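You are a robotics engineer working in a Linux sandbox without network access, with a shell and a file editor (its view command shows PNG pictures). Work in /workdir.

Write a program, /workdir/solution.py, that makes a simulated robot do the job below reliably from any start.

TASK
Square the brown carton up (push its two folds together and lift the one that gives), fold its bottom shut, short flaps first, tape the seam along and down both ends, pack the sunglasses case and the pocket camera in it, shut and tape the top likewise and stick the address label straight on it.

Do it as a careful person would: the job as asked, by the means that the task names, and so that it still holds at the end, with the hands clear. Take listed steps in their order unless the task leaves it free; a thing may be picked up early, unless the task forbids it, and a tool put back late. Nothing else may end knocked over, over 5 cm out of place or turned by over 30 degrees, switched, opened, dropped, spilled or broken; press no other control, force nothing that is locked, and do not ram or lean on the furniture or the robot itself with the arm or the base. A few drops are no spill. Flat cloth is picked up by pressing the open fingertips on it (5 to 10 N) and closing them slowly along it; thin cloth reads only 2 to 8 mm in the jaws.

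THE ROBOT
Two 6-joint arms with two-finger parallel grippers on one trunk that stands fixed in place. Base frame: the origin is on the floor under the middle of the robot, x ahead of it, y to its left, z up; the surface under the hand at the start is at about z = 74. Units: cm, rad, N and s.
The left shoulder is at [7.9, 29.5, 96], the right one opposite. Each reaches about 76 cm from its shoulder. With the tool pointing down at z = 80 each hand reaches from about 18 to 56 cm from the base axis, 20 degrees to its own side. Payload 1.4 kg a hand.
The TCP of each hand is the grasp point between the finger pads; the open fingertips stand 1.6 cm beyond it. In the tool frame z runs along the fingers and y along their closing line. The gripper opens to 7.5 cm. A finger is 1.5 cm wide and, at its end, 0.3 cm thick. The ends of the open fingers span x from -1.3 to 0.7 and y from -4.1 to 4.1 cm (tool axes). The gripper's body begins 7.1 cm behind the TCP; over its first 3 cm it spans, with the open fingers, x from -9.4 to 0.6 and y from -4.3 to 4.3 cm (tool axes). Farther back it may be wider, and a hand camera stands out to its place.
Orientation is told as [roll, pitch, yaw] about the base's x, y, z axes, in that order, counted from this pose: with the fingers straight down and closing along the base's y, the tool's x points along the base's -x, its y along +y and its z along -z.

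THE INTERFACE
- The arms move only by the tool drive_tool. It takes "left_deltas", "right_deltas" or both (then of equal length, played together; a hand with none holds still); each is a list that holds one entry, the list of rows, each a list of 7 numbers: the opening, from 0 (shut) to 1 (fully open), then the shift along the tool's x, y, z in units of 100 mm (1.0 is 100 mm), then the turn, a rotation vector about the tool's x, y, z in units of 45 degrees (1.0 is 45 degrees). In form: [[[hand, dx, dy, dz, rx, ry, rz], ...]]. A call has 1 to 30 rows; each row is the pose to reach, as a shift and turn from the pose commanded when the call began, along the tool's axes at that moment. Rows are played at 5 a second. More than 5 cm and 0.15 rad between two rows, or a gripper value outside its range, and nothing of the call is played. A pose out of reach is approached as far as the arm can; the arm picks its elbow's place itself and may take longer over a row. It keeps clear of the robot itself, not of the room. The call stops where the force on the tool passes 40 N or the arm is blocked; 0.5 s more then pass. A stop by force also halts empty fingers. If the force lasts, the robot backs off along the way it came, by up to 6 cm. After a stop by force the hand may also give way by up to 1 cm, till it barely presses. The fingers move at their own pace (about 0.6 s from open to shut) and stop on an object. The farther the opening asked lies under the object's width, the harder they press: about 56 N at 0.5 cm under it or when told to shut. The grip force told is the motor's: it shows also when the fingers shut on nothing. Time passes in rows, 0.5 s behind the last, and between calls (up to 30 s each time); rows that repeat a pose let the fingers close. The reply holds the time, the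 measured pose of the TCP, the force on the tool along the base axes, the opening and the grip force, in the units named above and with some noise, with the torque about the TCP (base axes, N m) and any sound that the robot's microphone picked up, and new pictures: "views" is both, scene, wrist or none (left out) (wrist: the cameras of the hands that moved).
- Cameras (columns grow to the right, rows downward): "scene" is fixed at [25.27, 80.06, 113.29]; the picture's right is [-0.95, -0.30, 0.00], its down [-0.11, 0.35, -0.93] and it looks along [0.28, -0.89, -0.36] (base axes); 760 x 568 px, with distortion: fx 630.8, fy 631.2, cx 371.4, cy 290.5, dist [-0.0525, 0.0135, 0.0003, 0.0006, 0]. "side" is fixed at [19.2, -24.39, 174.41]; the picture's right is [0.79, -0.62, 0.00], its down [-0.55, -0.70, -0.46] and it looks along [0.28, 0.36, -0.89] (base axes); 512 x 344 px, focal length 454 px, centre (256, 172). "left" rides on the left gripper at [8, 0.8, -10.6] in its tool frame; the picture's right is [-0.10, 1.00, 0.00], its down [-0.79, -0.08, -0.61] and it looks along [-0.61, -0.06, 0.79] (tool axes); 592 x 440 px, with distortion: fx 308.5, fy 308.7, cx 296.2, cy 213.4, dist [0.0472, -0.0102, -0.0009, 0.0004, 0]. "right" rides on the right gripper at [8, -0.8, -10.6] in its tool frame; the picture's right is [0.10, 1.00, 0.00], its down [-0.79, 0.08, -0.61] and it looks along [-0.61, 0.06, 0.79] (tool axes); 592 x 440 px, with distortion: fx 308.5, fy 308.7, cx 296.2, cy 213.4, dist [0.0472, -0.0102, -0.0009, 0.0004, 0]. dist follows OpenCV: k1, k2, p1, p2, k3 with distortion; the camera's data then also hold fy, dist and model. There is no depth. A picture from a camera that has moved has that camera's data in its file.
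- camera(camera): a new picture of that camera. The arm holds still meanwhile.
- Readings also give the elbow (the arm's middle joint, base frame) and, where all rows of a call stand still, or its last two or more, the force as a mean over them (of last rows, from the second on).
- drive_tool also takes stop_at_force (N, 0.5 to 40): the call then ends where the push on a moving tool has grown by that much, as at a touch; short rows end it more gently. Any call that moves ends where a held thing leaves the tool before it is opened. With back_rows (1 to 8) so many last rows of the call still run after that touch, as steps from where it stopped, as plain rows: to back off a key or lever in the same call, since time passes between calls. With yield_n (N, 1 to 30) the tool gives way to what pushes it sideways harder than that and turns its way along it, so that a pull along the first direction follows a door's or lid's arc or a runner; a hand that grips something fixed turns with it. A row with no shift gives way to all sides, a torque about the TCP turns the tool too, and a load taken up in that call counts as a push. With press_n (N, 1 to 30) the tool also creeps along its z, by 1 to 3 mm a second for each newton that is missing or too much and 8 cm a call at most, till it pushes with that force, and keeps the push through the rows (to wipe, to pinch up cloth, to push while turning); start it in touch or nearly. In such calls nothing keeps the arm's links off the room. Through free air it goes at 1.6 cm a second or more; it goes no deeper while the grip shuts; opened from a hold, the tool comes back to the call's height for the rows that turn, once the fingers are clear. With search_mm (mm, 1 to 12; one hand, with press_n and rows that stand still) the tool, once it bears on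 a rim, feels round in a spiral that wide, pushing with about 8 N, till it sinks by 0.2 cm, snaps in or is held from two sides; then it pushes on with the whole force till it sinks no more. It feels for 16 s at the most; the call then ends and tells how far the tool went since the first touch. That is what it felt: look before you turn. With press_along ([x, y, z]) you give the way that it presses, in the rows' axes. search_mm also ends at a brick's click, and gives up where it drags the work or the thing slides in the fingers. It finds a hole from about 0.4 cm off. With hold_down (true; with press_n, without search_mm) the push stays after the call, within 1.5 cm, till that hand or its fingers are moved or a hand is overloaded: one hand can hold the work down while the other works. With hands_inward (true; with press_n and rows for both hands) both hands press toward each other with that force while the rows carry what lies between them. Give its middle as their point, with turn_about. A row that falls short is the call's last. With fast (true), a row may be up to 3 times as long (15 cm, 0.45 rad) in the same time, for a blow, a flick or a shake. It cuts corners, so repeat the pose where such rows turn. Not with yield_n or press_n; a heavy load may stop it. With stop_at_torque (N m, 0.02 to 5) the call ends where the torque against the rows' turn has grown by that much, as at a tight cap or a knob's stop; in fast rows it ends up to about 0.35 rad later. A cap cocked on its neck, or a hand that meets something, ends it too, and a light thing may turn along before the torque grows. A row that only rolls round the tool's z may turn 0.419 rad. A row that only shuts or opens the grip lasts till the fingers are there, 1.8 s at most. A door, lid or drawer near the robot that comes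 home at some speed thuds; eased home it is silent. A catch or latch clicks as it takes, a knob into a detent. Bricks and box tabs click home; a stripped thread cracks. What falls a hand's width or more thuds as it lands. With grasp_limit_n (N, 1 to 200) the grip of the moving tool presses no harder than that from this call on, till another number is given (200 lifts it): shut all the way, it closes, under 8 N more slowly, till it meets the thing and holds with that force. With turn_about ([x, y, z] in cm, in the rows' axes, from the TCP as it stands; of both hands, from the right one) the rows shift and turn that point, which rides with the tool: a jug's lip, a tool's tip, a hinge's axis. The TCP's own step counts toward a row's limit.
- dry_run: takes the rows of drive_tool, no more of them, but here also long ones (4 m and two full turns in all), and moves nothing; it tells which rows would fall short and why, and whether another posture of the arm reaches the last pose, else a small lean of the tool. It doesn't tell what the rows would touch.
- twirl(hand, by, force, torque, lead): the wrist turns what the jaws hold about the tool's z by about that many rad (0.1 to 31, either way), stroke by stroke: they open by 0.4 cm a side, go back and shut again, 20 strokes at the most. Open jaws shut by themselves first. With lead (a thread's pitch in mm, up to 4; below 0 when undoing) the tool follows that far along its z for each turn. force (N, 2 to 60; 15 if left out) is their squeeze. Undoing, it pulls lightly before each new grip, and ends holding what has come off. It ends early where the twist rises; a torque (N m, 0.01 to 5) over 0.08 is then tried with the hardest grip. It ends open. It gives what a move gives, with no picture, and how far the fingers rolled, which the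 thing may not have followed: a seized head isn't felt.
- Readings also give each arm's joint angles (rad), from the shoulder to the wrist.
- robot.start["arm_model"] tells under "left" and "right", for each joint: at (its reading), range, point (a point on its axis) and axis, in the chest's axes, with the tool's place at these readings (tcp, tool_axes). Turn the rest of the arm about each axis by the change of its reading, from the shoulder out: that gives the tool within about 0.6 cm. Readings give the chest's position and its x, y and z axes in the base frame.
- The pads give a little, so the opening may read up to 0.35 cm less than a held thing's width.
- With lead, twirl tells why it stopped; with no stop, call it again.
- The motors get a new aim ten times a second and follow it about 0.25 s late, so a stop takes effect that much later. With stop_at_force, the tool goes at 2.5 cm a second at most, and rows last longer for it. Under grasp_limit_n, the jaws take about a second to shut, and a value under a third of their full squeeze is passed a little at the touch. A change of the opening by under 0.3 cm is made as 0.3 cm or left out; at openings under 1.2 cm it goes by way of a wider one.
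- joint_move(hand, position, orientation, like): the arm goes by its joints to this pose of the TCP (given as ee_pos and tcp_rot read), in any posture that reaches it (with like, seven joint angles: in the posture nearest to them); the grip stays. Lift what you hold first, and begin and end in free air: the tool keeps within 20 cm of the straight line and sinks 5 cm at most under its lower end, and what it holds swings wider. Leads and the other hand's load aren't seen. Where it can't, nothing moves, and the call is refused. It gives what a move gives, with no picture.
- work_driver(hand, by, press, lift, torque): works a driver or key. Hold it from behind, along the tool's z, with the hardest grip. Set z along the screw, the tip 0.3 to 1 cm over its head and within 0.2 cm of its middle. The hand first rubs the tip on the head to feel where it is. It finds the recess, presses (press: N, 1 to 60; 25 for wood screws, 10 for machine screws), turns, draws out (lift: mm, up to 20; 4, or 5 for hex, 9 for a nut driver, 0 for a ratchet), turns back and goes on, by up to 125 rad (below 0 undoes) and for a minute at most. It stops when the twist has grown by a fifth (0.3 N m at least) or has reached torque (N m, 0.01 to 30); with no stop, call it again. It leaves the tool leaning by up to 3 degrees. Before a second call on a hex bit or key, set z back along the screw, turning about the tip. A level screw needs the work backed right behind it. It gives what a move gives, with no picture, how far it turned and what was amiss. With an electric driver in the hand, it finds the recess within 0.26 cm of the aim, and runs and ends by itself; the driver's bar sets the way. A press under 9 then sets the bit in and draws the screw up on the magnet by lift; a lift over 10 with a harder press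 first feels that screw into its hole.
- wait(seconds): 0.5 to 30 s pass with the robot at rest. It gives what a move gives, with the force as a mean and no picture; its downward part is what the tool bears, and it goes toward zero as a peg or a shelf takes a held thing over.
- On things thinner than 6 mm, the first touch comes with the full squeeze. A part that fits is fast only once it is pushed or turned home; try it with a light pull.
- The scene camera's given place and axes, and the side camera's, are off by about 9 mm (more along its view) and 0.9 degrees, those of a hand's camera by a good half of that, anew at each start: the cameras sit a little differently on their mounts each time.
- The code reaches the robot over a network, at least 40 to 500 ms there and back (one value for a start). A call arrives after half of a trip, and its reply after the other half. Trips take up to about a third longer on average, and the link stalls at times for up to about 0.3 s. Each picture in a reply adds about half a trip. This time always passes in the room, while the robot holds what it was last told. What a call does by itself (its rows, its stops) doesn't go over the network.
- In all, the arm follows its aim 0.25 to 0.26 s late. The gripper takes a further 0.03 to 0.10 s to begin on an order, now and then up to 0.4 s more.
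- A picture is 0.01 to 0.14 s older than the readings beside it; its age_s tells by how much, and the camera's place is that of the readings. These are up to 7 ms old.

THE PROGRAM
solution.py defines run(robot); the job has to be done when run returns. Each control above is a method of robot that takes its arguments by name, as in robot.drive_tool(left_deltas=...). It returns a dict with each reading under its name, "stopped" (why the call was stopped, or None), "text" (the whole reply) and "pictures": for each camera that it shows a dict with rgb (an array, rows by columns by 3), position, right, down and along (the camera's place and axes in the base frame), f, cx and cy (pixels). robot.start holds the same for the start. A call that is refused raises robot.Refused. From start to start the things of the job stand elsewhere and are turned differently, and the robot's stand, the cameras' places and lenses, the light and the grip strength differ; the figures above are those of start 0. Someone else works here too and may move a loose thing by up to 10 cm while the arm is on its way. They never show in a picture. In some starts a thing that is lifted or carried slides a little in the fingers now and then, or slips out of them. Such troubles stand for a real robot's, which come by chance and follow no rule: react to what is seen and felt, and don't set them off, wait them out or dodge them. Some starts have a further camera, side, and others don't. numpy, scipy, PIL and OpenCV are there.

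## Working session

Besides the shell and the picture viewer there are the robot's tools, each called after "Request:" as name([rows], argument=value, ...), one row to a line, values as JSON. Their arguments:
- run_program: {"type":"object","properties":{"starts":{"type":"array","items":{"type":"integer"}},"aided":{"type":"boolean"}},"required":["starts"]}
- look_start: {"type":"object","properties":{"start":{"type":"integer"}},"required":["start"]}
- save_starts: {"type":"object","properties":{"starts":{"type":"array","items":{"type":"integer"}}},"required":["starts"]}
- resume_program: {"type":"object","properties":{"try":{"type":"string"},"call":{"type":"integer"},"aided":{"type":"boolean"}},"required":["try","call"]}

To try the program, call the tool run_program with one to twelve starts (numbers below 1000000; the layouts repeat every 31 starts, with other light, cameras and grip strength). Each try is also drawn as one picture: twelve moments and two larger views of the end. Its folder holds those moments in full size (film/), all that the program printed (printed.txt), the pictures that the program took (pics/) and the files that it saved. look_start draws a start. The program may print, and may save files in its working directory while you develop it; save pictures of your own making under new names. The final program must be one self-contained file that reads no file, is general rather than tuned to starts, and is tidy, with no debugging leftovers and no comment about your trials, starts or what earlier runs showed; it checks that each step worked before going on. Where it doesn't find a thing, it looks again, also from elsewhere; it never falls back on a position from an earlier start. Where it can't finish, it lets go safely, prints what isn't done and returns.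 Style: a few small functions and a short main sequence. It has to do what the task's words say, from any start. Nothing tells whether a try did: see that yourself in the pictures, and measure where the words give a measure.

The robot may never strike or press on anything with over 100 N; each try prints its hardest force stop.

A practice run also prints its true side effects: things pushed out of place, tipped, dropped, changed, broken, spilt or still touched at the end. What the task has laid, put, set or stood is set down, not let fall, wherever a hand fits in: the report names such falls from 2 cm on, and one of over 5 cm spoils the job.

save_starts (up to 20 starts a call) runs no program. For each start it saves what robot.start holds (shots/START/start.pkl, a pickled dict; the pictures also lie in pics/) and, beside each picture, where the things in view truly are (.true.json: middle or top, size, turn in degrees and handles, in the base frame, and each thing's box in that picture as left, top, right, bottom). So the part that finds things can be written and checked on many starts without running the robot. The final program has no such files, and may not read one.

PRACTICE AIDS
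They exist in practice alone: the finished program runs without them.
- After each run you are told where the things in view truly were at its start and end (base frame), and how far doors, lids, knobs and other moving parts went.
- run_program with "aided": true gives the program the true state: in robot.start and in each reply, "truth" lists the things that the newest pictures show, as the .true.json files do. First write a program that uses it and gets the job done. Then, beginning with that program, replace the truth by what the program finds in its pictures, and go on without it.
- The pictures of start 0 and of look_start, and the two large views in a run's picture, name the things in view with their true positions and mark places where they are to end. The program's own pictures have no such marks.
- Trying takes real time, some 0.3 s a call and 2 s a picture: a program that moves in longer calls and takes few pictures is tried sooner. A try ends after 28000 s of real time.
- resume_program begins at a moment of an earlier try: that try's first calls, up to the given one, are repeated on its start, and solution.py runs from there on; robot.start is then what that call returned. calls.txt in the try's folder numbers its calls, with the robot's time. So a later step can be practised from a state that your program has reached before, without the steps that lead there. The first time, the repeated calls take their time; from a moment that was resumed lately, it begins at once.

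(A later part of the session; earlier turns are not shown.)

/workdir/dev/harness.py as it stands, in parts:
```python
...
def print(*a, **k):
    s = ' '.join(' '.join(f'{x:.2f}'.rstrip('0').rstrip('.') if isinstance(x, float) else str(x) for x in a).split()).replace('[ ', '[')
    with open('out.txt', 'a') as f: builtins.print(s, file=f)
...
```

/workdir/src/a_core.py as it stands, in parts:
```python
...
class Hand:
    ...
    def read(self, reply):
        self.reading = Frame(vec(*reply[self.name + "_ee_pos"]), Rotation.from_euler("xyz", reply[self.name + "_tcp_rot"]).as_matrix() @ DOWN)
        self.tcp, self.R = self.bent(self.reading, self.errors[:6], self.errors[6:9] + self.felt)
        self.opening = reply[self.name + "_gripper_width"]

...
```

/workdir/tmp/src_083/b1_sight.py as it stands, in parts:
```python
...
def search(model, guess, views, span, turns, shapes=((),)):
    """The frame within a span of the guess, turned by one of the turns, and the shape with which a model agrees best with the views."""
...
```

```bash
cd /workdir && sed -n 1,440p solution.py
```

```text
"""Make up the brown carton, pack it, tape it shut and label it.

Units are cm, degrees and N, in the robot's base frame.
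"""
import contextlib
import functools
import itertools
import re
from typing import NamedTuple

import cv2
import numpy as np
from scipy.ndimage import map_coordinates
from scipy.spatial.transform import Rotation

X, Y, Z = np.eye(3)
ZERO = np.zeros(3)
TABLE = 74.0


class Trouble(Exception):
    """A step did not work."""


def expect(condition, complaint):
    if not condition:
        raise Trouble(complaint)


# ---------------------------------------------------------------- geometry

def vec(*parts):
    return np.array(parts, float)


def norm(v):
    return float(np.linalg.norm(v))


def unit(v):
    return np.asarray(v, float) / norm(v)


def cosd(angle):
    return np.cos(np.radians(angle))


def sind(angle):
    return np.sin(np.radians(angle))


def wrap(angle, period=360):
    return (angle + period / 2) % period - period / 2


def heading(v):
    return float(np.degrees(np.arctan2(v[1], v[0])))


def turn(axis, angle):
    x, y, z = axis
    K = np.array([[0, -z, y], [z, 0, -x], [-y, x, 0]])
    return np.eye(3) + sind(angle) * K + (1 - cosd(angle)) * K @ K


def rotvec(R):
    return Rotation.from_matrix(R).as_rotvec()


def matrix(rotation_vector):
    return Rotation.from_rotvec(rotation_vector).as_matrix()


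class Frame(NamedTuple):
    """Where a thing is: a point of it and its axes."""
    p: np.ndarray
    R: np.ndarray

    def at(self, x=0.0, y=0.0, z=0.0):
        return self.p + self.R @ vec(x, y, z)

    def local(self, points):
        return (points - self.p) @ self.R

    def moved(self, x=0.0, y=0.0, z=0.0):
        return Frame(self.at(x, y, z), self.R)

    def turned(self, angle):
        return Frame(self.p, turn(Z, angle) @ self.R)

    def child(self, inner):
        """A frame that is given in this one's axes."""
        return Frame(self.at(*inner.p), self.R @ inner.R)

    def inverse(self):
        return Frame(-self.p @ self.R, self.R.T)

    def near(self, other, distance, angle):
        return norm((self.p - other.p)[:2]) < distance and abs(wrap(self.yaw - other.yaw)) < angle

    @property
    def yaw(self):
        return heading(self.R[:, 0])


def level(x, y, z, yaw):
    return Frame(vec(x, y, z), turn(Z, yaw))


def nudge(numbers):
    """A frame from a shift and a rotation vector."""
    return Frame(numbers[:3], matrix(np.radians(numbers[3:])))


def camera_frame(picture):
    return Frame(vec(*picture["position"]), matrix(rotvec(np.column_stack([picture[axis] for axis in ("right", "down", "along")]))))


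# ---------------------------------------------------------------- the arms

DOWN = np.diag([-1.0, 1.0, -1.0])
FINGERTIP, WRIST = vec(0, 0, 1.6), vec(-4.4, 0, -16.6)
UPPER_ARM, FOREARM, WRIST_LINK = 26.4, 25.23, 7.4
JOINT_LOW, JOINT_HIGH = vec(-140, -88, -20, -74.2, -88, -118), vec(140, 118, 161, 101.8, 88, 118)
JOINT_STIFFNESS = vec(140, 140, 140, 17.5, 17.5, 17.5)    # N cm per degree
ERROR_SPREAD = vec(0.6, 0.4, 0.5, 2, 1.2, 3, *[0.6] * 3, *[0.35] * 6)    # joint offsets, the arm's shift, the camera's shift and turn
WIDE, FULL_GRIP = 7.5, 200
DECK = (level(0, 0, 77, 0), vec(16.5, 60, 10))    # what the arms stand on
TABLE_TOP = (level(60, 0, TABLE - 5, 0), vec(45, 80, 5))
SHOULDERS = [(level(6, y, 100, 0), vec(6, 6, 14)) for y in (-30, 30)]


class Way(NamedTuple):
    """A pose for a hand's working point, with the jaws' opening and the force to push with."""
    p: np.ndarray
    R: np.ndarray
    grip: float = None
    push: np.ndarray = ZERO

    def shifted(self, by):
        return self._replace(p=self.p + by)

    def jaws(self, grip):
        return self._replace(grip=grip)

    def pushing(self, push):
        return self._replace(push=push)


def tool(azimuth, lean, roll=0.0):
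    """Tool axes with the fingers leaning from straight down to point toward an azimuth."""
    return turn(Z, azimuth) @ turn(Y, -lean) @ turn(Z, roll) @ DOWN


def shoulder(side):
    return vec(6, 30 * side, 96)


def arm_joints(side, tcp, R):
    """Joint angles for a pose, and by about how many degrees it lies within the arm's range."""
    wrist = tcp + R @ WRIST - shoulder(side)
    swing = heading(wrist)
    M = turn(Z, -swing) @ R @ DOWN
    pitch, roll = heading((M[2, 2], M[0, 2])), heading((M[1, 1], M[1, 0]))
    lean = -np.degrees(np.arcsin(np.clip(M[1, 2], -1, 1)))
    out, up = norm(wrist[:2]) - 2 + WRIST_LINK * sind(pitch), wrist[2] + WRIST_LINK * cosd(pitch)
    span = np.hypot(out, up)
    elbow = np.degrees(np.arccos(np.clip((span ** 2 - UPPER_ARM ** 2 - FOREARM ** 2) / (2 * UPPER_ARM * FOREARM), -1, 1)))
    lift = heading((up, out)) - heading((UPPER_ARM + FOREARM * cosd(elbow), FOREARM * sind(elbow)))
    q = vec(swing, lift, elbow, pitch + 180 - lift - elbow, lean, roll)
    return q, min((q - JOINT_LOW).min(), (JOINT_HIGH - q).min(), 4 * (UPPER_ARM + FOREARM - span))


def arm_chain(side, q):
    """The pose for joint angles, with a point on each joint's axis and the axes."""
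    A = turn(Z, q[0])
    points = [shoulder(side), shoulder(side) + 2 * A[:, 0]]
    for length, slope in zip((UPPER_ARM, FOREARM, WRIST_LINK), np.cumsum(q[1:4])):
        points.append(points[-1] + length * A @ turn(Y, slope)[:, 2])
    B = A @ turn(Y, q[1:4].sum() - 180)
    C = B @ turn(X, q[4])
    R = C @ turn(Z, q[5]) @ DOWN
    axes = [Z, A[:, 1], A[:, 1], A[:, 1], B[:, 0], C[:, 2]]
    return points[-1] - R @ WRIST, R, np.array(points + points[-1:]), np.array(axes)


def beads(start, end, radius, count):
    return np.column_stack([np.linspace(start, end, count), np.full(count, radius)])


def hand_beads(side, opening):
    """Balls (x, y, z, radius in tool axes) that fill the gripper, its camera and the wrist."""
    parts = [beads((-4.4, 0, -10), (-4.4, 0, -19), 3.0, 4), beads((1, 0, -10), (8, 0, -11), 1.0, 4),
             [(8.4, 0.8 * side, -11.2, 1.8)], beads((-8, 0, -7.2), (-0.8, 0, -7.2), 1.4, 4)]
    for s in (-1, 1):
        plate, finger = s * max(3.1, opening / 2 + 1.3), s * (opening / 2 + 0.2)
        parts += [beads((-8, plate, -7.2), (-0.8, plate, -7.2), 1.4, 4),
                  beads((-0.3, finger, 0), (-0.5, finger + 0.5 * s, -5), 0.6, 4), [(0, finger, 1.3, 0.2)],
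                  beads((-1.9, finger, 0), (-8.4, finger + 0.5 * s, -5.5), 0.6, 6)]
    return np.vstack(parts)


def clearance(balls, blocks):
    """The least distance from balls to blocks, each a frame and its half sizes."""
    least = np.inf
    for frame, half in blocks:
        d = np.abs(frame.local(balls[:, :3])) - half
        least = min(least, (np.linalg.norm(d.clip(0), axis=1) + d.max(1).clip(None, 0) - balls[:, 3]).min())
    return least


def gap_between(balls, others):
    return (np.linalg.norm(balls[:, None, :3] - others[:, :3], axis=2) - balls[:, 3:] - others[:, 3]).min()


class Hand:
    """One arm: what it reads, what it was last told, and the point of it that does the work."""

    def __init__(self, rig, name, side):
        self.rig, self.name, self.side = rig, name, side
        self.point, self.load, self.load_at = FINGERTIP, 0.0, ZERO
        self.way, self.aside = Way(ZERO, DOWN, WIDE), False
        self.errors = np.zeros(len(ERROR_SPREAD))
        self.felt = ZERO    # how much higher the fingers are than the camera tells, as felt on the table
        self.grey = None    # the table as the hand's camera shows it
        self.read(rig.robot.start)
        self.mount = self.reading.inverse().child(camera_frame(rig.robot.start["pictures"][name]))
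        self.resync()

    @property
    def other(self):
        return self.rig.hands[self.side > 0]

    def read(self, reply):
        self.reading = Frame(vec(*reply[self.name + "_ee_pos"]), Rotation.from_euler("xyz", reply[self.name + "_tcp_rot"]).as_matrix() @ DOWN)
        self.tcp, self.R = self.bent(self.reading, self.errors[:6], self.errors[6:9] + self.felt)
        self.opening = reply[self.name + "_gripper_width"]

    def bent(self, pose, angles, shift):
        """A pose of the tool after each joint has turned a little and the whole arm has shifted."""
        q = arm_joints(self.side, *pose)[0]
        (p0, R0), (p1, R1) = arm_chain(self.side, q)[:2], arm_chain(self.side, q + angles)[:2]
        return Frame(pose.p + p1 - p0 + shift, R1 @ R0.T @ pose.R)

    def camera(self, reading, errors):
        """Where the hand's camera truly is at a reading of the tool."""
        return self.bent(reading, errors[:6], errors[6:9]).child(self.mount).child(nudge(errors[9:]))

    def look(self):
        return View(self, self.rig.call("camera", camera=self.name)["pictures"][self.name])

    @property
    def p(self):
        return self.tcp + self.R @ self.point

    def resync(self):
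        """After a stop the robot counts from where the hand is."""
        self.sent, self.bias = self.reading, ZERO
        self.way = Way(self.p, self.R, self.way.grip)

    def touches_at(self, height):
        """Take note that the hand, which rests on something, is truly at this height."""
        higher = (height - self.p[2]) * Z
        self.felt, self.tcp, self.way = self.felt + higher, self.tcp + higher, self.way.shifted(higher)

    def work_with(self, point=FINGERTIP, load=0.0, load_at=ZERO):
        """From now on ways are for this point (tool axes), and the arm bears this load."""
        self.way = self.way.shifted(self.way.R @ (point - self.point))
        self.point, self.load, self.load_at = point, load, load_at

    def joints(self, way):
        return arm_joints(self.side, way.p - way.R @ self.point, way.R)

    def balls(self, way):
        """Balls that fill the hand at a way, and the wrist's motor that stands out behind it."""
        balls = hand_beads(self.side, way.grip or 0.0)
        _, _, points, axes = arm_chain(self.side, self.joints(way)[0])
        return np.vstack([np.column_stack([(balls[:, :3] - self.point) @ way.R.T + way.p, balls[:, 3]]),
                          beads(points[4] + 3 * axes[4], points[4] + 7.6 * axes[4], 2.9, 3)])

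    def forearm(self, way):
        points = arm_chain(self.side, self.joints(way)[0])[2]
        return np.vstack([beads(points[2], points[3], 3.5, 8), beads(points[3], points[4], 3.5, 3)])

    def ease(self, ways, blocks=()):
        """1 if the ways are well in reach and clear of the blocks, under 0 if they are not at all."""
        return min(1.0, *(min(self.joints(w)[1] / 10, clearance(self.balls(w), [DECK, *blocks])) for w in ways))

    def command(self, way):
        """The pose to ask for, so that the soft joints come to rest at the way and push as it says."""
        tcp, R, points, axes = arm_chain(self.side, self.joints(way)[0])
        torque = np.cross(axes, tcp + R @ self.point - points) @ way.push
        torque += np.cross(axes, tcp + R @ self.load_at - points) @ Z * self.load
        return self.bent(Frame(way.p - way.R @ self.point, way.R), torque / JOINT_STIFFNESS - self.errors[:6], self.bias - self.errors[6:9] - self.felt)

    def between(self, a, b, share, by_joints):
        if by_joints:
            tcp, R = arm_chain(self.side, (1 - share) * self.joints(a)[0] + share * self.joints(b)[0])[:2]
            return Way(tcp + R @ self.point, R, b.grip)
        R = a.R @ matrix(share * rotvec(a.R.T @ b.R))
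        return Way(a.p + share * (b.p - a.p), R, b.grip, a.push + share * (b.push - a.push))

    def rows_needed(self, a, b, step, by_joints):
        poses = [self.command(self.between(a, b, share, by_joints)) for share in np.linspace(0, 1, 5)]
        rates = [max(norm(p - p0) / step, norm(rotvec(R0.T @ R)) / 0.13) for (p0, R0), (p, R) in zip(poses, poses[1:])]
        return max(1, int(np.ceil(4 * max(rates))))

    def send(self, poses):
        """The poses as rows, which count from the pose that was sent last."""
        (p0, R0), self.sent = self.sent, poses[-1][:2]
        return [[[float(grip / WIDE), *(R0.T @ (p - p0) / 10).tolist(), *(rotvec(R0.T @ R) * 4 / np.pi).tolist()] for p, R, grip in poses]]

    def miss(self, firmly=False):
        """By how much the hand is off its way. Unless firmly, the direction it pushes in is left out."""
        miss = self.way.p - self.p
        return miss if firmly or not self.way.push.any() else miss - miss @ unit(self.way.push) * unit(self.way.push)

    def move(self, *ways, **options):
        return self.rig.move({self: list(ways)}, **options)

    def settle(self, way, **options):
        return self.rig.settle({self: way}, **options)

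    def set_jaws(self, grip, **options):
        return self.move(self.way.jaws(grip), hold=2, **options)

    def holds(self, width, within):
        """Whether the jaws come to rest on something of this width."""
        before = np.inf
        while self.opening < before - 0.05:
            before = self.opening
            self.rig.call("wait", seconds=0.5)
        return abs(self.opening - width) < within

    def back_off(self, by):
        """Stop pushing, without dragging along what the hand touches, and move away."""
        self.bias, here = ZERO, Way(self.p, self.way.R)
        self.move(here, here, here.shifted(by), step=2)


class Rig:
    """Both arms, moved along ways."""

    def __init__(self, robot):
        self.robot, self.heard, self.moves = robot, "", 0
        self.left, self.right = self.hands = Hand(self, "left", 1), Hand(self, "right", -1)

    def call(self, name, **arguments):
        try:
            reply = getattr(self.robot, name)(**arguments)
        except self.robot.Refused as refusal:
            raise Trouble(str(refusal)) from refusal
        self.heard += f" {reply.get('heard') or ''}"
        if "left_ee_pos" in reply:
            for hand in self.hands:
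                hand.read(reply)
        return reply

    def has_heard(self, sound):
        """Whether there was such a sound since this was last asked."""
        heard, self.heard = self.heard, ""
        return sound in heard

    def move(self, plans, step=3.5, hold=0, steer=0.0, firmly=False, by_joints=False, **options):
        """Play each hand's ways together. With steer, that share of the miss is made up for from then on."""
        plans = {hand: [ways] if isinstance(ways, Way) else ways for hand, ways in plans.items()}
        rows = {hand: [] for hand in plans}
        for k in range(max(map(len, plans.values()))):
            goals = {hand: ways[min(k, len(ways) - 1)] for hand, ways in plans.items()}
            goals = {hand: way.jaws(hand.way.grip) if way.grip is None else way for hand, way in goals.items()}
            count = max(hand.rows_needed(hand.way, goal, step, by_joints) for hand, goal in goals.items())
            for hand, goal in goals.items():
                rows[hand] += [hand.between(hand.way, goal, (i + 1) / count, by_joints) for i in range(count)]
                hand.way = goal
        went = self.play({hand: ways + ways[-1:] * hold for hand, ways in rows.items()}, options)
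        for hand in plans:
            hand.bias = np.clip(hand.bias + steer * hand.miss(firmly), -3, 3)
        return went

    def play(self, rows, options):
        """Tells whether all rows were in reach."""
        rows = {hand: self.within_limits(hand, ways) for hand, ways in rows.items()}
        length, self.moves = max(map(len, rows.values())), self.moves + 1
        for first in range(0, length, 30):
            parts = {hand: (poses + poses[-1:] * length)[first:min(first + 30, length)] for hand, poses in rows.items()}
            reply = self.call("drive_tool", **{hand.name + "_deltas": hand.send(part) for hand, part in parts.items()}, **options)
            fell_short = re.search(r"out of reach.*?row (\d+)", reply["text"])
            for hand, part in parts.items():
                if reply["stopped"] or fell_short:
                    hand.resync()
                if fell_short and not reply["stopped"]:
                    hand.sent = part[int(fell_short[1]) - 1][:2]
            expect(not reply["stopped"], reply["stopped"])
            if fell_short:
                return False
        return True

    @staticmethod
    def within_limits(hand, ways):
        """The poses to send for these ways, with more put in where a step would be too long."""
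        poses, (p0, R0) = [], hand.sent
        for way in ways:
            p, R = hand.command(way)
            swing = rotvec(R0.T @ R)
            count = int(max(norm(p - p0) / 4.8, norm(swing) / 0.145)) + 1
            poses += [(p0 + (p - p0) * i / count, R0 @ matrix(swing * i / count), way.grip) for i in range(1, count + 1)]
            p0, R0 = p, R
        return poses

    def settle(self, goals, within=0.2, tries=3, firmly=False, **options):
        """Go to the ways and correct until the readings agree with them."""
        for _ in range(tries):
            if not self.move(goals, hold=1, steer=0.8, firmly=firmly, **options):
                return False
            if all(norm(hand.miss(firmly)) < within for hand in goals):
                break
        return True

    def travel(self, plans, must_arrive=True):
        """A long way through free air."""
        if all(norm(way.p - hand.way.p) + norm(way.R - hand.way.R) < 0.01 and way.grip == hand.way.grip for hand, way in plans.items()):
            return
        for hand in plans:
            hand.bias = ZERO
        expect(self.move(plans, by_joints=True) or not must_arrive, "an arm fell short of its way")
        for hand in plans:
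            if not hand.load and (norm(hand.miss()) > 1 or norm(rotvec(hand.R.T @ hand.way.R)) > 0.05):
                self.call("wait", seconds=1)
                hand.resync()


def easiest(options, ease):
    """The first of the options that is easy enough, or else the easiest."""
    best, best_ease = None, -np.inf
    for option in options:
        value = ease(*option)
        if value > best_ease:
            best, best_ease = option, value
        if value >= 1:
            break
```

```bash
cd /workdir && cmp solution.py tmp/solution_094.py && ls runs/095_start195/pics/*.png | xargs -n1 basename | sort -n | sed 's/.png//; s/_left/l/; s/_right/r/' | tail -60 | tr '\n' ' '
```

```text
727r 730l 746l 747r 750l 809l 810r 813l 817r 821l 822r 825l 829l 833l 844r 877r 928l 929r 932r 937l 941l 957l 960l 961r 974l 975r 978r 981l 982r 996l 1036l 1037r 1040r 1043l 1044r 1069l 1070r 1073r 1076l 1077r 1102l 1103r 1106r 1109l 1110r 1134l 1135r 1138r 1141l 1142r 1167l 1168r 1171r 1174l 1175r 1199l 1200r 1203r 1206l 1207r 
```

```bash
cd /workdir && dev/pm 095_start195 0.75 3 974-1044
```

```text
11
```

View /workdir/tmp/m.png

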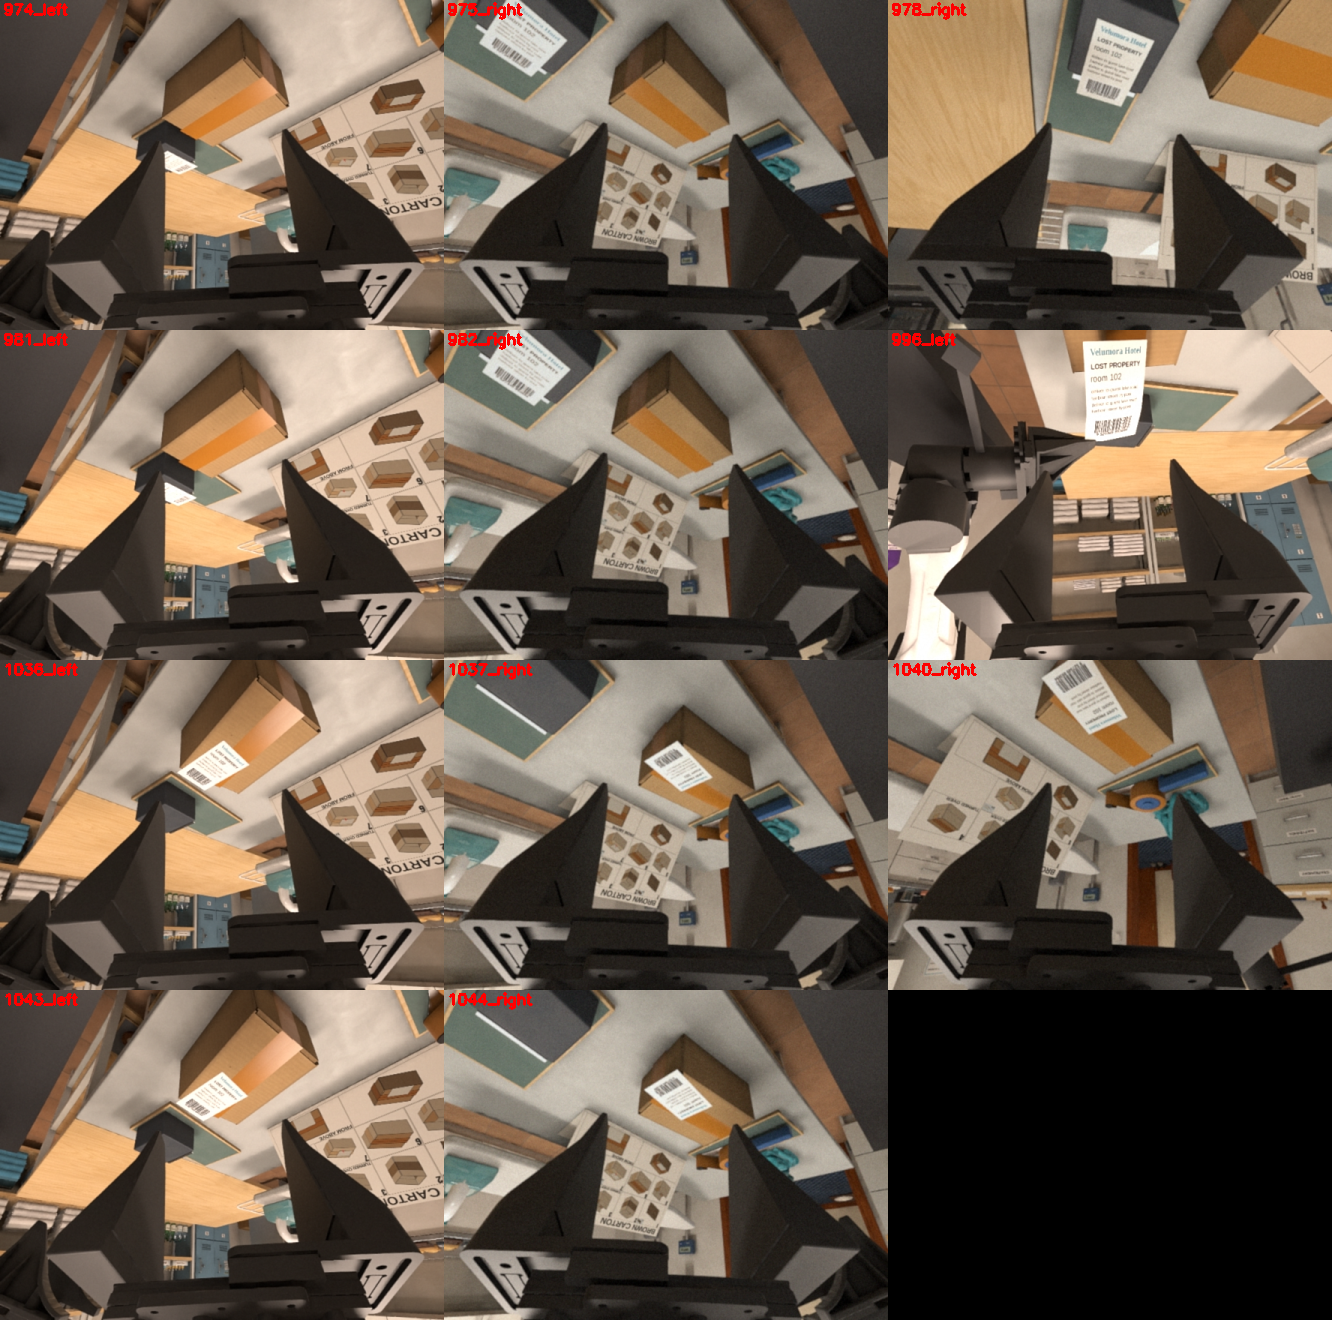

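```bash
cd /workdir && cat dev/st.py; cat dev/harness.py; cat dev/x9.py; cat tmp/c.py; sed -n 440,470p solution.py; grep -n "^def \|^class " src/c_steps.py src/b1_sight.py src/b2_models.py
```

```text
import sys,glob,pickle,numpy as np,cv2,subprocess,types
src=''.join(open(f).read() for f in sorted(glob.glob('/workdir/src/*.py')))+open('/workdir/dev/harness.py').read()
S=types.ModuleType('S'); sys.modules['S']=S; exec(compile(src,'S','exec'),S.__dict__); S.print=print
def stream(p):
    f=open(p,'rb')
    while True:
        try: yield pickle.load(f)
        except EOFError: return
def rd(run): return sorted(glob.glob(f'/workdir/runs/{run}*'))[-1]
def job_at(run,n):
    st=S.dec(next(s for k,s in stream(rd(run)+'/state.pkl') if k==n))
    pic=dict(position=[0,0,0],right=S.X,down=S.Y,along=S.Z)
    fake=type('F',(),dict(start=dict(pictures=dict(left=pic,right=pic),**{m+k:v for m in('left','right') for k,v in(('_ee_pos',[30,0,100]),('_tcp_rot',[0,0,0]),('_gripper_width',7.5))})))
    j=S.Job(fake); vars(j).update(st['job']); j.T=st['T']; j.note=lambda *a:0
    for h,d in zip(j.rig.hands,st['hands']): vars(h).update(d)
    return j
def call_of(run,pat):
    import re
    return [int(m[1]) for l in open(rd(run)+'/out.txt') if (m:=re.match(r'\[(\d+)\] '+pat,l))]

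# ======== dev harness
import builtins, pickle, base64, traceback
np.set_printoptions(precision=1, suppress=True, linewidth=250)
RESUME = None
QUIET = ()
def print(*a, **k):
    s = ' '.join(' '.join(f'{x:.2f}'.rstrip('0').rstrip('.') if isinstance(x, float) else str(x) for x in a).split()).replace('[ ', '[')
    with open('out.txt', 'a') as f: builtins.print(s, file=f)
def enc(o):
    if isinstance(o, tuple) and hasattr(o, '_fields'): return ('@', type(o).__name__, [enc(x) for x in o])
    if isinstance(o, dict): return {k: enc(v) for k, v in o.items()}
    if isinstance(o, (list, tuple)): return type(o)(enc(x) for x in o)
    return o
def dec(o):
    if isinstance(o, tuple) and len(o) == 3 and isinstance(o[0], str) and o[0] == '@': return globals()[o[1]](*[dec(x) for x in o[2]])
    if isinstance(o, dict): return {k: dec(v) for k, v in o.items()}
    if isinstance(o, (list, tuple)): return type(o)(dec(x) for x in o)
    return o
_call = Rig.call
def call(self, name, **kw):
    r = _call(self, name, **kw); self.n += 1
    self.T.update({t['name']: t for t in r.get('truth') or []}); self.fresh = {t['name'] for t in r.get('truth') or []}
    if r.get('stopped') or 'out of reach' in r['text']: print(f'[{self.n}] STOP', r.get('stopped'), [l[:150] for l in r['text'].split('\n') if 'out of reach' in l])
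    if r.get('heard') and r['heard'] != 'rip': print(f'[{self.n}] heard', r['heard'])
    if 'left_ee_pos' in r: self.last = r
    if not MOCK:
        with open('replies.pkl', 'ab') as f: pickle.dump((self.n, {k: v for k, v in r.items() if k != 'pictures'}), f)
        job = self.job
        with open('state.pkl', 'ab') as f: pickle.dump((self.n, enc(dict(T=self.T, hands=[{k: v for k, v in vars(h).items() if k != 'rig'} for h in self.hands], job={k: v for k, v in vars(job).items() if k not in ('rig', 'pictures')}))), f)
    return r
Rig.call = call; Rig.n = 0; Rig.last = {}; Rig.fresh = (); Rig.T = {}; MOCK = False
def brief(T):
    c = T.get('brown carton'); o = []
    if c: o.append(f"C{c['centre']}y{c['yaw']:.0f}t{c['tilt']}".replace(' ', ''))
    for n, t in sorted(T.items()):
        if 'now' in t and abs(t['now']) > 0.5 and n.split()[2:] not in (['back', 'wall'], ['right', 'wall']): o.append(''.join(w[0] for w in n.split()[2:]) + f"={t['now']:.0f}")
    return ' '.join(o)
def note(self, tag, *a):
    g = self.rig
    if MOCK or tag in QUIET: return
    if tag == 'roll': return print(f'[{g.n}]', *a, gunerr(g), brief(g.T).split()[0], 'RIP' * ('rip' in (g.last.get('heard') or '')))
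    print(f'[{g.n}]', tag, *a, *[f"{h.name[0].upper()}{h.p}e{h.way.p - h.p}" + (f'w{h.opening}' if h.way.grip == 0 and h.opening > 0.05 else '') for h in g.hands if not (resting(h) or h.aside)], gunerr(g), brief(g.T), 'RIP' * ('rip' in (g.last.get('heard') or '')))
def gunerr(g):
    h = g.left
    if norm(h.point) < 10 or 'blue tape gun' not in g.fresh: return ''
    return f"g{np.array(g.T['blue tape gun']['centre']) - (h.p - h.R @ GUN_AXES @ ROLLER)}"
def wall(T, k): return np.array(T['brown carton' + k]['centre'])
NAMES = {'case': 'sunglasses case', 'camera': 'pocket camera', 'label': 'address label', 'tape gun': 'blue tape gun'}
def true_frame(T, what):
    if what in NAMES: t = T[NAMES[what]]; return level(*t['centre'], t['yaw'] + 90 * (what != 'tape gun'))
    if what == 'tray': return true_frame(T, 'case').moved(4.5)
    if what == 'lying carton': t = T['brown carton']; return level(*t['centre'], t['yaw'] + 90)
    if abs(wall(T, '')[2] - wall(T, ' back wall')[2]) > 7: return level(*(wall(T, '') + wall(T, ' back wall')) / 2, wrap(T['brown carton']['yaw'] + 90, 180))
    a, b = wall(T, ' left wall'), wall(T, ' right wall'); return level(*(a + b) / 2, wrap(heading(a - b) - 90, 180))
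class TrueJob(Job):
    note = note
    def __init__(s, robot):
        pic = dict(position=[0, 0, 0], right=X, down=Y, along=Z)
        fake = type('F', (), dict(start=dict(pictures=dict(left=pic, right=pic), **{n + k: v for n in ('left', 'right') for k, v in (('_ee_pos', [30, 0, 100]), ('_tcp_rot', [0, 0, 0]), ('_gripper_width', 7.5))})))
        Job.__init__(s, fake if RESUME else robot); s.rig.robot = robot; s.rig.job = s; s.rig.T = {t['name']: t for t in robot.start.get('truth') or []}; s.gauge = ZERO; s.done = 0
        if RESUME:
            s.rig.n, st = min(pickle.loads(base64.b64decode(RESUME)), key=lambda r: abs(r[0] - robot.start['clock']))[1]; st = dec(st); s.rig.T = {**st['T'], **s.rig.T}; vars(s).update(st['job'])
            for h, d in zip(s.rig.hands, st['hands']): vars(h).update(d)
    def seen(s, what, frame, numbers, share, views, model):
        try:
            t = true_frame(s.rig.T, what)
            if what == 'lying carton' and not s.gauge.any(): s.gauge = frame.p - t.p
            err = f'err{(frame.p - t.p - s.gauge)[:2]}{wrap(frame.yaw - t.yaw, 180):.0f}'
        except KeyError: err = ''
        if 'seen' not in QUIET or share < 0.6: print(f'[{s.rig.n}] seen', what, frame.p[:2], round(frame.yaw), np.round(numbers) if len(numbers) else '', f'q{share * 100:.0f}', err)
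        ims = []
        for v in views:
            P = model(frame, *numbers); E = v.edges(P, 3); im = v.rgb.copy()
            for p, w in zip(v.project(E.mix @ corners_of(P)), E.weight): cv2.circle(im, tuple(np.int32(np.clip(p, -999, 999) * 16).tolist()), 22, (0, 255, 0) if w > 0 else (255, 0, 0), -1, cv2.LINE_AA, 4)
            ims.append(im)
        with open('views.pkl', 'ab') as f: pickle.dump((s.rig.n, what, enc(frame), numbers, share, dict(s.rig.T), [dict(jpg=cv2.imencode('.png', v.rgb)[1], camera=enc(v.camera), focal=v.focal, centre=v.centre, grey=v.hand.grey) for v in views]), f)
        cv2.imwrite(f'seen_{s.rig.n:03}.jpg', np.hstack(ims)[:, :, ::-1])
    def where(s, name):
        t = s.rig.T.get(NAMES[name]); return f"{t['centre']}y{t['yaw']:.0f}t{t['tilt']}" if t else ''
    def lab(s):
        t = s.rig.T.get('address label'); return f"{t['centre']} y{t['yaw']} t{t['tilt']} {t.get('foot_top_z')}" if t else ''
    def snap(s, *names):
        for c in names: s.rig.call('camera', camera=c)
def run(robot):
    job = TrueJob(robot)
    try: experiment(job)
    except Exception: print(' | '.join(traceback.format_exc().split('\n')[-7:][::-1]))
def step(job, f, *a):
    f(job, *a); job.note('== ' + f.__name__)
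STEPS = [(survey,), (square_up,), (stand_up, 'job.spot', 'FLAP'), (fold_short_flaps,), (lambda job: 0,), (fold_long_flaps,), (turn_gun,), (tape_seam,),
         (slide_carton, 'job.spot.moved(4, 2)'), (lay_on_side,), (stand_up, 'job.spot', '0.5'), (drag_to, 'packing_spot(job)'), (pack_case,), (pack_camera,), (drag_to, 'job.spot', '3'), (fold_short_flaps,),
         (lambda job: 0,), (fold_long_flaps,), (tape_seam,), (return_gun,), (make_way_for_label,), (place_label,), (press_label,)]
def experiment(job):
    while job.done < (UNTIL or len(STEPS)):
        f, *a = STEPS[job.done]; job.done += 1; a = [eval(x, globals(), dict(job=job)) for x in a]
        attempt(job, f, *a)
        job.note('== ' + f.__name__)
import sys; sys.path.insert(0,'/workdir/dev')
from st import *
from multiprocessing import Pool
def one(run):
    j=job_at(run,call_of(run,'way')[0]+1); j.carton_seen_at=j.rig.moves; got=[]
    S.slide_carton=lambda job,place:got.append(place)
    S.make_way_for_label(j); box=got[0] if got else j.carton
    hand,t,goal,l,e=S.label_plan(S.pinches_in_reach(j,j.feeder),j.feeder,box)
    return f"{run[-3:]} L{int(run[-3:])%31} {(box.p-j.carton.p)[:2]} {box.yaw:.0f} {hand.name} {np.array(t)} {e:.2f} lip {S.clearance(hand.balls(t.reaching(j.feeder)[1]),j.feeder_blocks()):.2f}"
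print('\n'.join(Pool(8).map(one,'091_start155 091_start186 086_start124 091_start149 086_start118 086_start129 086_start133 080_start102 086_start116 086_start117'.split())))
            break
    return best


# ---------------------------------------------------------------- the things

LONG, SHORT, HIGH, FLAP, BOARD = 20.0, 14.0, 10.1, 7.0, 0.35    # the carton
CARTON = vec(SHORT / 2 + BOARD, LONG / 2 + BOARD, HIGH / 2 + BOARD)
CARTON_SLACK = (4, 6, 6, 6, 6)    # degrees that its walls and flaps may stand otherwise than expected
TRAY_TOP, TRAY, GUN_BOARD = TABLE + 1.2, vec(16.5, 8.5, 0.6), vec(16.5, 7.5, 0.6)
LABEL_LENGTH, LABEL_WIDTH = 11.4, 7.6
BENDS_AT, SAG = -1.9, 14    # where along it a held label bends, and by how many degrees
SIZES = {"case": vec(5.2, 14, 3.8), "camera": vec(5.6, 9.6, 3.4), "label": vec(LABEL_LENGTH, LABEL_WIDTH, 0.2)}
ROLL, ROLLER, HANDLE = vec(4.1, 1.0, 0), vec(14.2, -5.1, 0), vec(-6, -1.7, -0.8)    # on the tape gun
ROLLER_RADIUS, GUN_HEIGHT, GUN_WEIGHT = 1.15, TRAY_TOP + 2.9, 4.9
TAPING_YAW = -42.0


# ---------------------------------------------------------------- seeing

# Each colour is a line between two shades (log red/green, log blue/green), a width, and a range of log brightness against the table's.
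COLOURS = {"card": ((0.20, -0.42), (0.38, -0.80), 0.19, -1.7, 1), "tape": ((0.38, -0.74), (0.72, -1.60), 0.22, -2.2, 1),
           "red": ((0.60, 0.10), (1.30, 0.25), 0.35, -2.6, 1), "blue": ((-0.35, 0.36), (-0.65, 0.60), 0.27, -2.0, 1),
           "green": ((-0.18, -0.03), (-0.36, -0.10), 0.13, -1.7, 1), "white": ((-0.03, 0.06), (0.06, -0.12), 0.16, -0.25, 1),
           "dark": ((0.0, 0.06), (0.05, -0.08), 0.10, -5, -0.35)}
FINGERS = np.array([(0, 440), (0, 320), (185, 155), (235, 155), (235, 325), (345, 325), (345, 150), (400, 150), (592, 320), (592, 440)])


def soft(value):
    """A smooth step from 0 to 1 where the value turns positive."""
    return 0.5 + 0.5 * np.tanh(value)
src/c_steps.py:4:def rest_way(hand, swing=-40, lean=22):
src/c_steps.py:10:def resting(hand):
src/c_steps.py:14:def above(hand, way, height):
src/c_steps.py:22:def withdraw(job, *hands, height=103):
src/c_steps.py:29:def reach_over(job, plans):
src/c_steps.py:36:def approach(job, goals, height=103):
src/c_steps.py:42:def get_clear(job):
src/c_steps.py:55:def attempt(job, step, *arguments):
src/c_steps.py:70:def fold_way(hand, flat, x, lean, out, inset=0.0, higher=0.0):
src/c_steps.py:78:def fold_path(angle):
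src/c_steps.py:83:def fold_ways(job, flat, higher=0.0):
src/c_steps.py:95:def make_room(job):
src/c_steps.py:121:def meet_folds(job, higher):
src/c_steps.py:136:def open_fold(job, low, fold, force):
src/c_steps.py:158:def foot_way(job, tube, lean):
src/c_steps.py:166:def corner_way(tube, angle, spread=4.5):
src/c_steps.py:174:def crease_walls(job):
src/c_steps.py:210:def square_up(job):
src/c_steps.py:229:def flap_grip(spot, lean, along=0.0, tilt=90.0):
src/c_steps.py:235:def stand_up(job, spot, foot):
src/c_steps.py:267:def bend_flap(job, k, angle):
src/c_steps.py:295:def on_flap(hinge, inward, angle, reach, force, gap=0.6):
src/c_steps.py:301:def fold_short_flaps(job):
src/c_steps.py:330:def drag_to(job, spot, near_enough=1.5):
src/c_steps.py:354:def seam_gapes(view, box):
src/c_steps.py:360:def look_along_seam(job):
src/c_steps.py:374:def fold_long_flaps(job):
src/c_steps.py:407:def on_short_wall(hand, middle, R, force=0.0, gap=0.0):
src/c_steps.py:412:def carry_between(job, places, axes, force):
src/c_steps.py:431:def slide_carton(job, spot):
src/c_steps.py:445:def lay_on_side(job):
src/b1_sight.py:13:def soft(value):
src/b1_sight.py:18:def sample(image, pixels):
src/b1_sight.py:23:class Part(NamedTuple):
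src/b1_sight.py:29:def corners_of(parts):
src/b1_sight.py:33:class Edges(NamedTuple):
src/b1_sight.py:50:class View:
src/b1_sight.py:131:def solve(misses, start, guess, spread, scale, rounds=2):
src/b1_sight.py:144:def fit(scene, guess, spread, views, reaches=(12, 8, 5, 3, 3)):
src/b1_sight.py:158:def search(model, guess, views, span, turns, shapes=((),)):
src/b1_sight.py:168:def locate(model, guess, views, span=11, turns=range(-30, 31, 6), shapes=((),), slack=()):
src/b2_models.py:5:def block(colour, frame, xs, ys, zs):
src/b2_models.py:9:def disc(colour, frame, radius, zs):
src/b2_models.py:13:def rounded(colour, frame, size, bevel):
src/b2_models.py:18:def tube_parts(tube, angle=2, foot=FLAP):
src/b2_models.py:31:def carton_parts(box, shear, *angles):
src/b2_models.py:44:def gun_parts(gun):
src/b2_models.py:49:def tape_parts(gun):
src/b2_models.py:54:def case_parts(case):
src/b2_models.py:58:def camera_parts(camera):
src/b2_models.py:64:def label_parts(label, start=-LABEL_LENGTH / 2):
src/b2_models.py:68:def hanging_parts(label, sag):
src/b2_models.py:74:def feeder_parts(label):
src/b2_models.py:81:def on_tray(tray):
src/b2_models.py:86:def tray_parts(tray):
```

```bash
cd /workdir && sed -n 1,85p src/c_steps.py; python3 - <<'E'
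import re
s=open('src/c_steps.py').read()
for n in ('slide_carton','look_along_seam'):
    print(re.search(r'^def %s\(.*?(?=^\S)'%n,s+'\nX',re.M|re.S)[0])
s=open('src/b1_sight.py').read()
for n in ('locate','search'):
    print(re.search(r'^def %s\(.*?(?=^\S)'%n,s+'\nX',re.M|re.S)[0])
E
```

```text
# ---------------------------------------------------------------- making up the carton

def rest_way(hand, swing=-40, lean=22):
    """Where a hand waits: swung in, with its camera on the work, or swung out of the other's way."""
    azimuth = swing * hand.side
    return Way(shoulder(hand.side) + turn(Z, azimuth) @ vec(22, 0, 2 + 0.4 * lean), tool(azimuth, lean), WIDE)


def resting(hand):
    return norm(hand.way.p - rest_way(hand).p) < 1


def above(hand, way, height):
    """A way raised to a height, and leaning out or in as far as the arm's reach needs there."""
    way = way.shifted(max(0, height - way.p[2]) * Z).pushing(ZERO)
    axis = turn(Z, hand.joints(way)[0][0]) @ -Y
    options = [(way._replace(R=turn(axis, angle) @ way.R),) for angle in sorted(range(-40, 70, 5), key=abs)]
    return easiest(options, lambda raised: hand.ease([raised]))[0]


def withdraw(job, *hands, height=103):
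    job.rig.move({hand: above(hand, hand.way, height) for hand in hands}, grasp_limit_n=FULL_GRIP)
    job.rig.travel({hand: rest_way(hand) for hand in job.rig.hands if hand in hands or hand.aside})
    for hand in job.rig.hands:
        hand.aside = False


def reach_over(job, plans):
    """Travel to ways over the work, a resting hand making room."""
    for hand in job.rig.hands:
        hand.aside = hand not in plans and (hand.aside or resting(hand))
    job.rig.travel({**plans, **{hand: rest_way(hand, 15) for hand in job.rig.hands if hand.aside}})


def approach(job, goals, height=103):
    """Bring hands over their goals and down to them."""
    reach_over(job, {hand: above(hand, way, height) for hand, way in goals.items()})
    job.rig.move(goals, hold=1, steer=0.8)


def get_clear(job):
    """Take the hands off whatever they touch or pinch, and back to where they rest."""
    busy = [hand for hand in job.rig.hands if not resting(hand)]
    for hand in busy:
        hand.back_off(ZERO)
        hand.set_jaws(min(hand.opening + 2.5, WIDE))
    for hand in busy:
        if hand.p[2] < 99:
            hand.back_off(2 * Z - 2 * hand.R[:, 2])
    if busy:
        withdraw(job, *busy)


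def attempt(job, step, *arguments):
    """Do a step. Where it goes wrong, get clear and begin it anew, with a new look."""
    for tries_left in range(5, -1, -1):
        try:
            return step(job, *arguments)
        except Trouble as trouble:
            print(f"{step.__name__}: {trouble}")
            job.note("TROUBLE")
            for _ in range(2):
                with contextlib.suppress(Trouble):
                    get_clear(job)
            if not tries_left:
                raise


def fold_way(hand, flat, x, lean, out, inset=0.0, higher=0.0):
    """The jaws so far open that, with the outer fingertip on the table, the inner one is level with a fold's crease."""
    fold, height = (LONG / 2, 0.42) if hand.side > 0 else (-LONG / 2 - SHORT, 0.6 + higher)
    spread = height / (sind(lean) * cosd(out))
    p = flat.at(x, fold + hand.side * (spread / 2 * cosd(lean) - inset), height / 2 + 0.15)
    return Way(p, flat.R @ turn(Y, -out) @ turn(X, -hand.side * lean) @ DOWN, spread - 0.6)


def fold_path(angle):
    """How far the right fingertip has gone with its fold when the carton is open by an angle."""
    return 13.3 * vec(0, 1 - cosd(angle), max(0, sind(angle) - 0.035))


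def fold_ways(job, flat, higher=0.0):
    """Places on the two folds for the hands, and how easily they get there, clear of what stands beside the carton."""
    def ease(hand, way):
def slide_carton(job, spot):
    """Slide the shut carton to a spot, between both hands."""
    start = job.find_upright().moved(z=-HIGH / 2)
    places = [level(x, y, start.p[2], yaw) for x, y, yaw in np.linspace((*start.p[:2], start.yaw), (*spot.p[:2], spot.yaw), 5)]

    def ease(hand, R):
        return min(hand.ease([on_short_wall(hand, place, R, gap=gap) for gap in (1.5, 2.8)], [(place, CARTON)]) for place in places[::4])
    axes = {hand: [max((tool(-azimuth * hand.side, lean, roll) for azimuth in (60, 75, 90, 105) for lean in (35, 45, 55) for roll in range(-90, 91, 30)),
                       key=lambda R: ease(hand, R))] * len(places) for hand in job.rig.hands}
    carry_between(job, places, axes, 3)
    job.carton = places[-1].moved(z=HIGH / 2)
    expect(job.find_upright().near(places[-1], 5, 12), "the carton did not get to its place")



def look_along_seam(job):
    """From the seam's line, the right hand sees best where it runs and how the long flaps stand. Tells the view."""
    hand, box = job.rig.right, job.carton
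    reach_over(job, {hand: above(hand, Way(box.at(0, -12, 16), box.R @ tool(90, 30), WIDE), 0)})
    view, = take_views(job.rig, [hand])
    angles, slack = ((5, 52), CARTON_SLACK) if seam_gapes(view, box) else ((90,), (4, 1, 1, 1, 1))
    shapes = [(0, 88, 88, *pair) for pair in itertools.product(angles, repeat=2)]
    box, shape, share = locate(carton_parts, box, [view], 4, (-8, -4, 0, 4, 8), shapes, slack)
    job.seen("seam", box, shape, share, [view], carton_parts)
    expect(share > 0.45, "the carton is not where it stood")
    job.carton, job.flaps[2:] = box, shape[3:]
    return view



def locate(model, guess, views, span=11, turns=range(-30, 31, 6), shapes=((),), slack=()):
    """Where a thing stands level near a guess, its shape's numbers, and how much of its outline the best view shows there."""
    def place(numbers):
        return level(*numbers[:2], guess.p[2], numbers[2])
    rough, shape = search(model, guess, views, span, turns, shapes)
    numbers, shares = fit(lambda numbers: model(place(numbers), *numbers[3:]), np.r_[rough.p[:2], rough.yaw, shape], np.r_[1, 1, 3, slack], views)
    return place(numbers), numbers[3:], shares.max()


def search(model, guess, views, span, turns, shapes=((),)):
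    """The frame within a span of the guess, turned by one of the turns, and the shape with which a model agrees best with the views."""
    shifts = np.array(list(itertools.product(np.arange(-span, span + 0.1), np.arange(-span, span + 0.1), [0])))
    options = list(itertools.product(map(guess.turned, turns), shapes))
    scores = np.array([sum(view.agreement(model(frame, *shape), shifts) for view in views) for frame, shape in options])
    option, shift = np.unravel_index(scores.argmax(), scores.shape)
    frame, shape = options[option]
    return Frame(frame.p + shifts[shift], frame.R), shape
```

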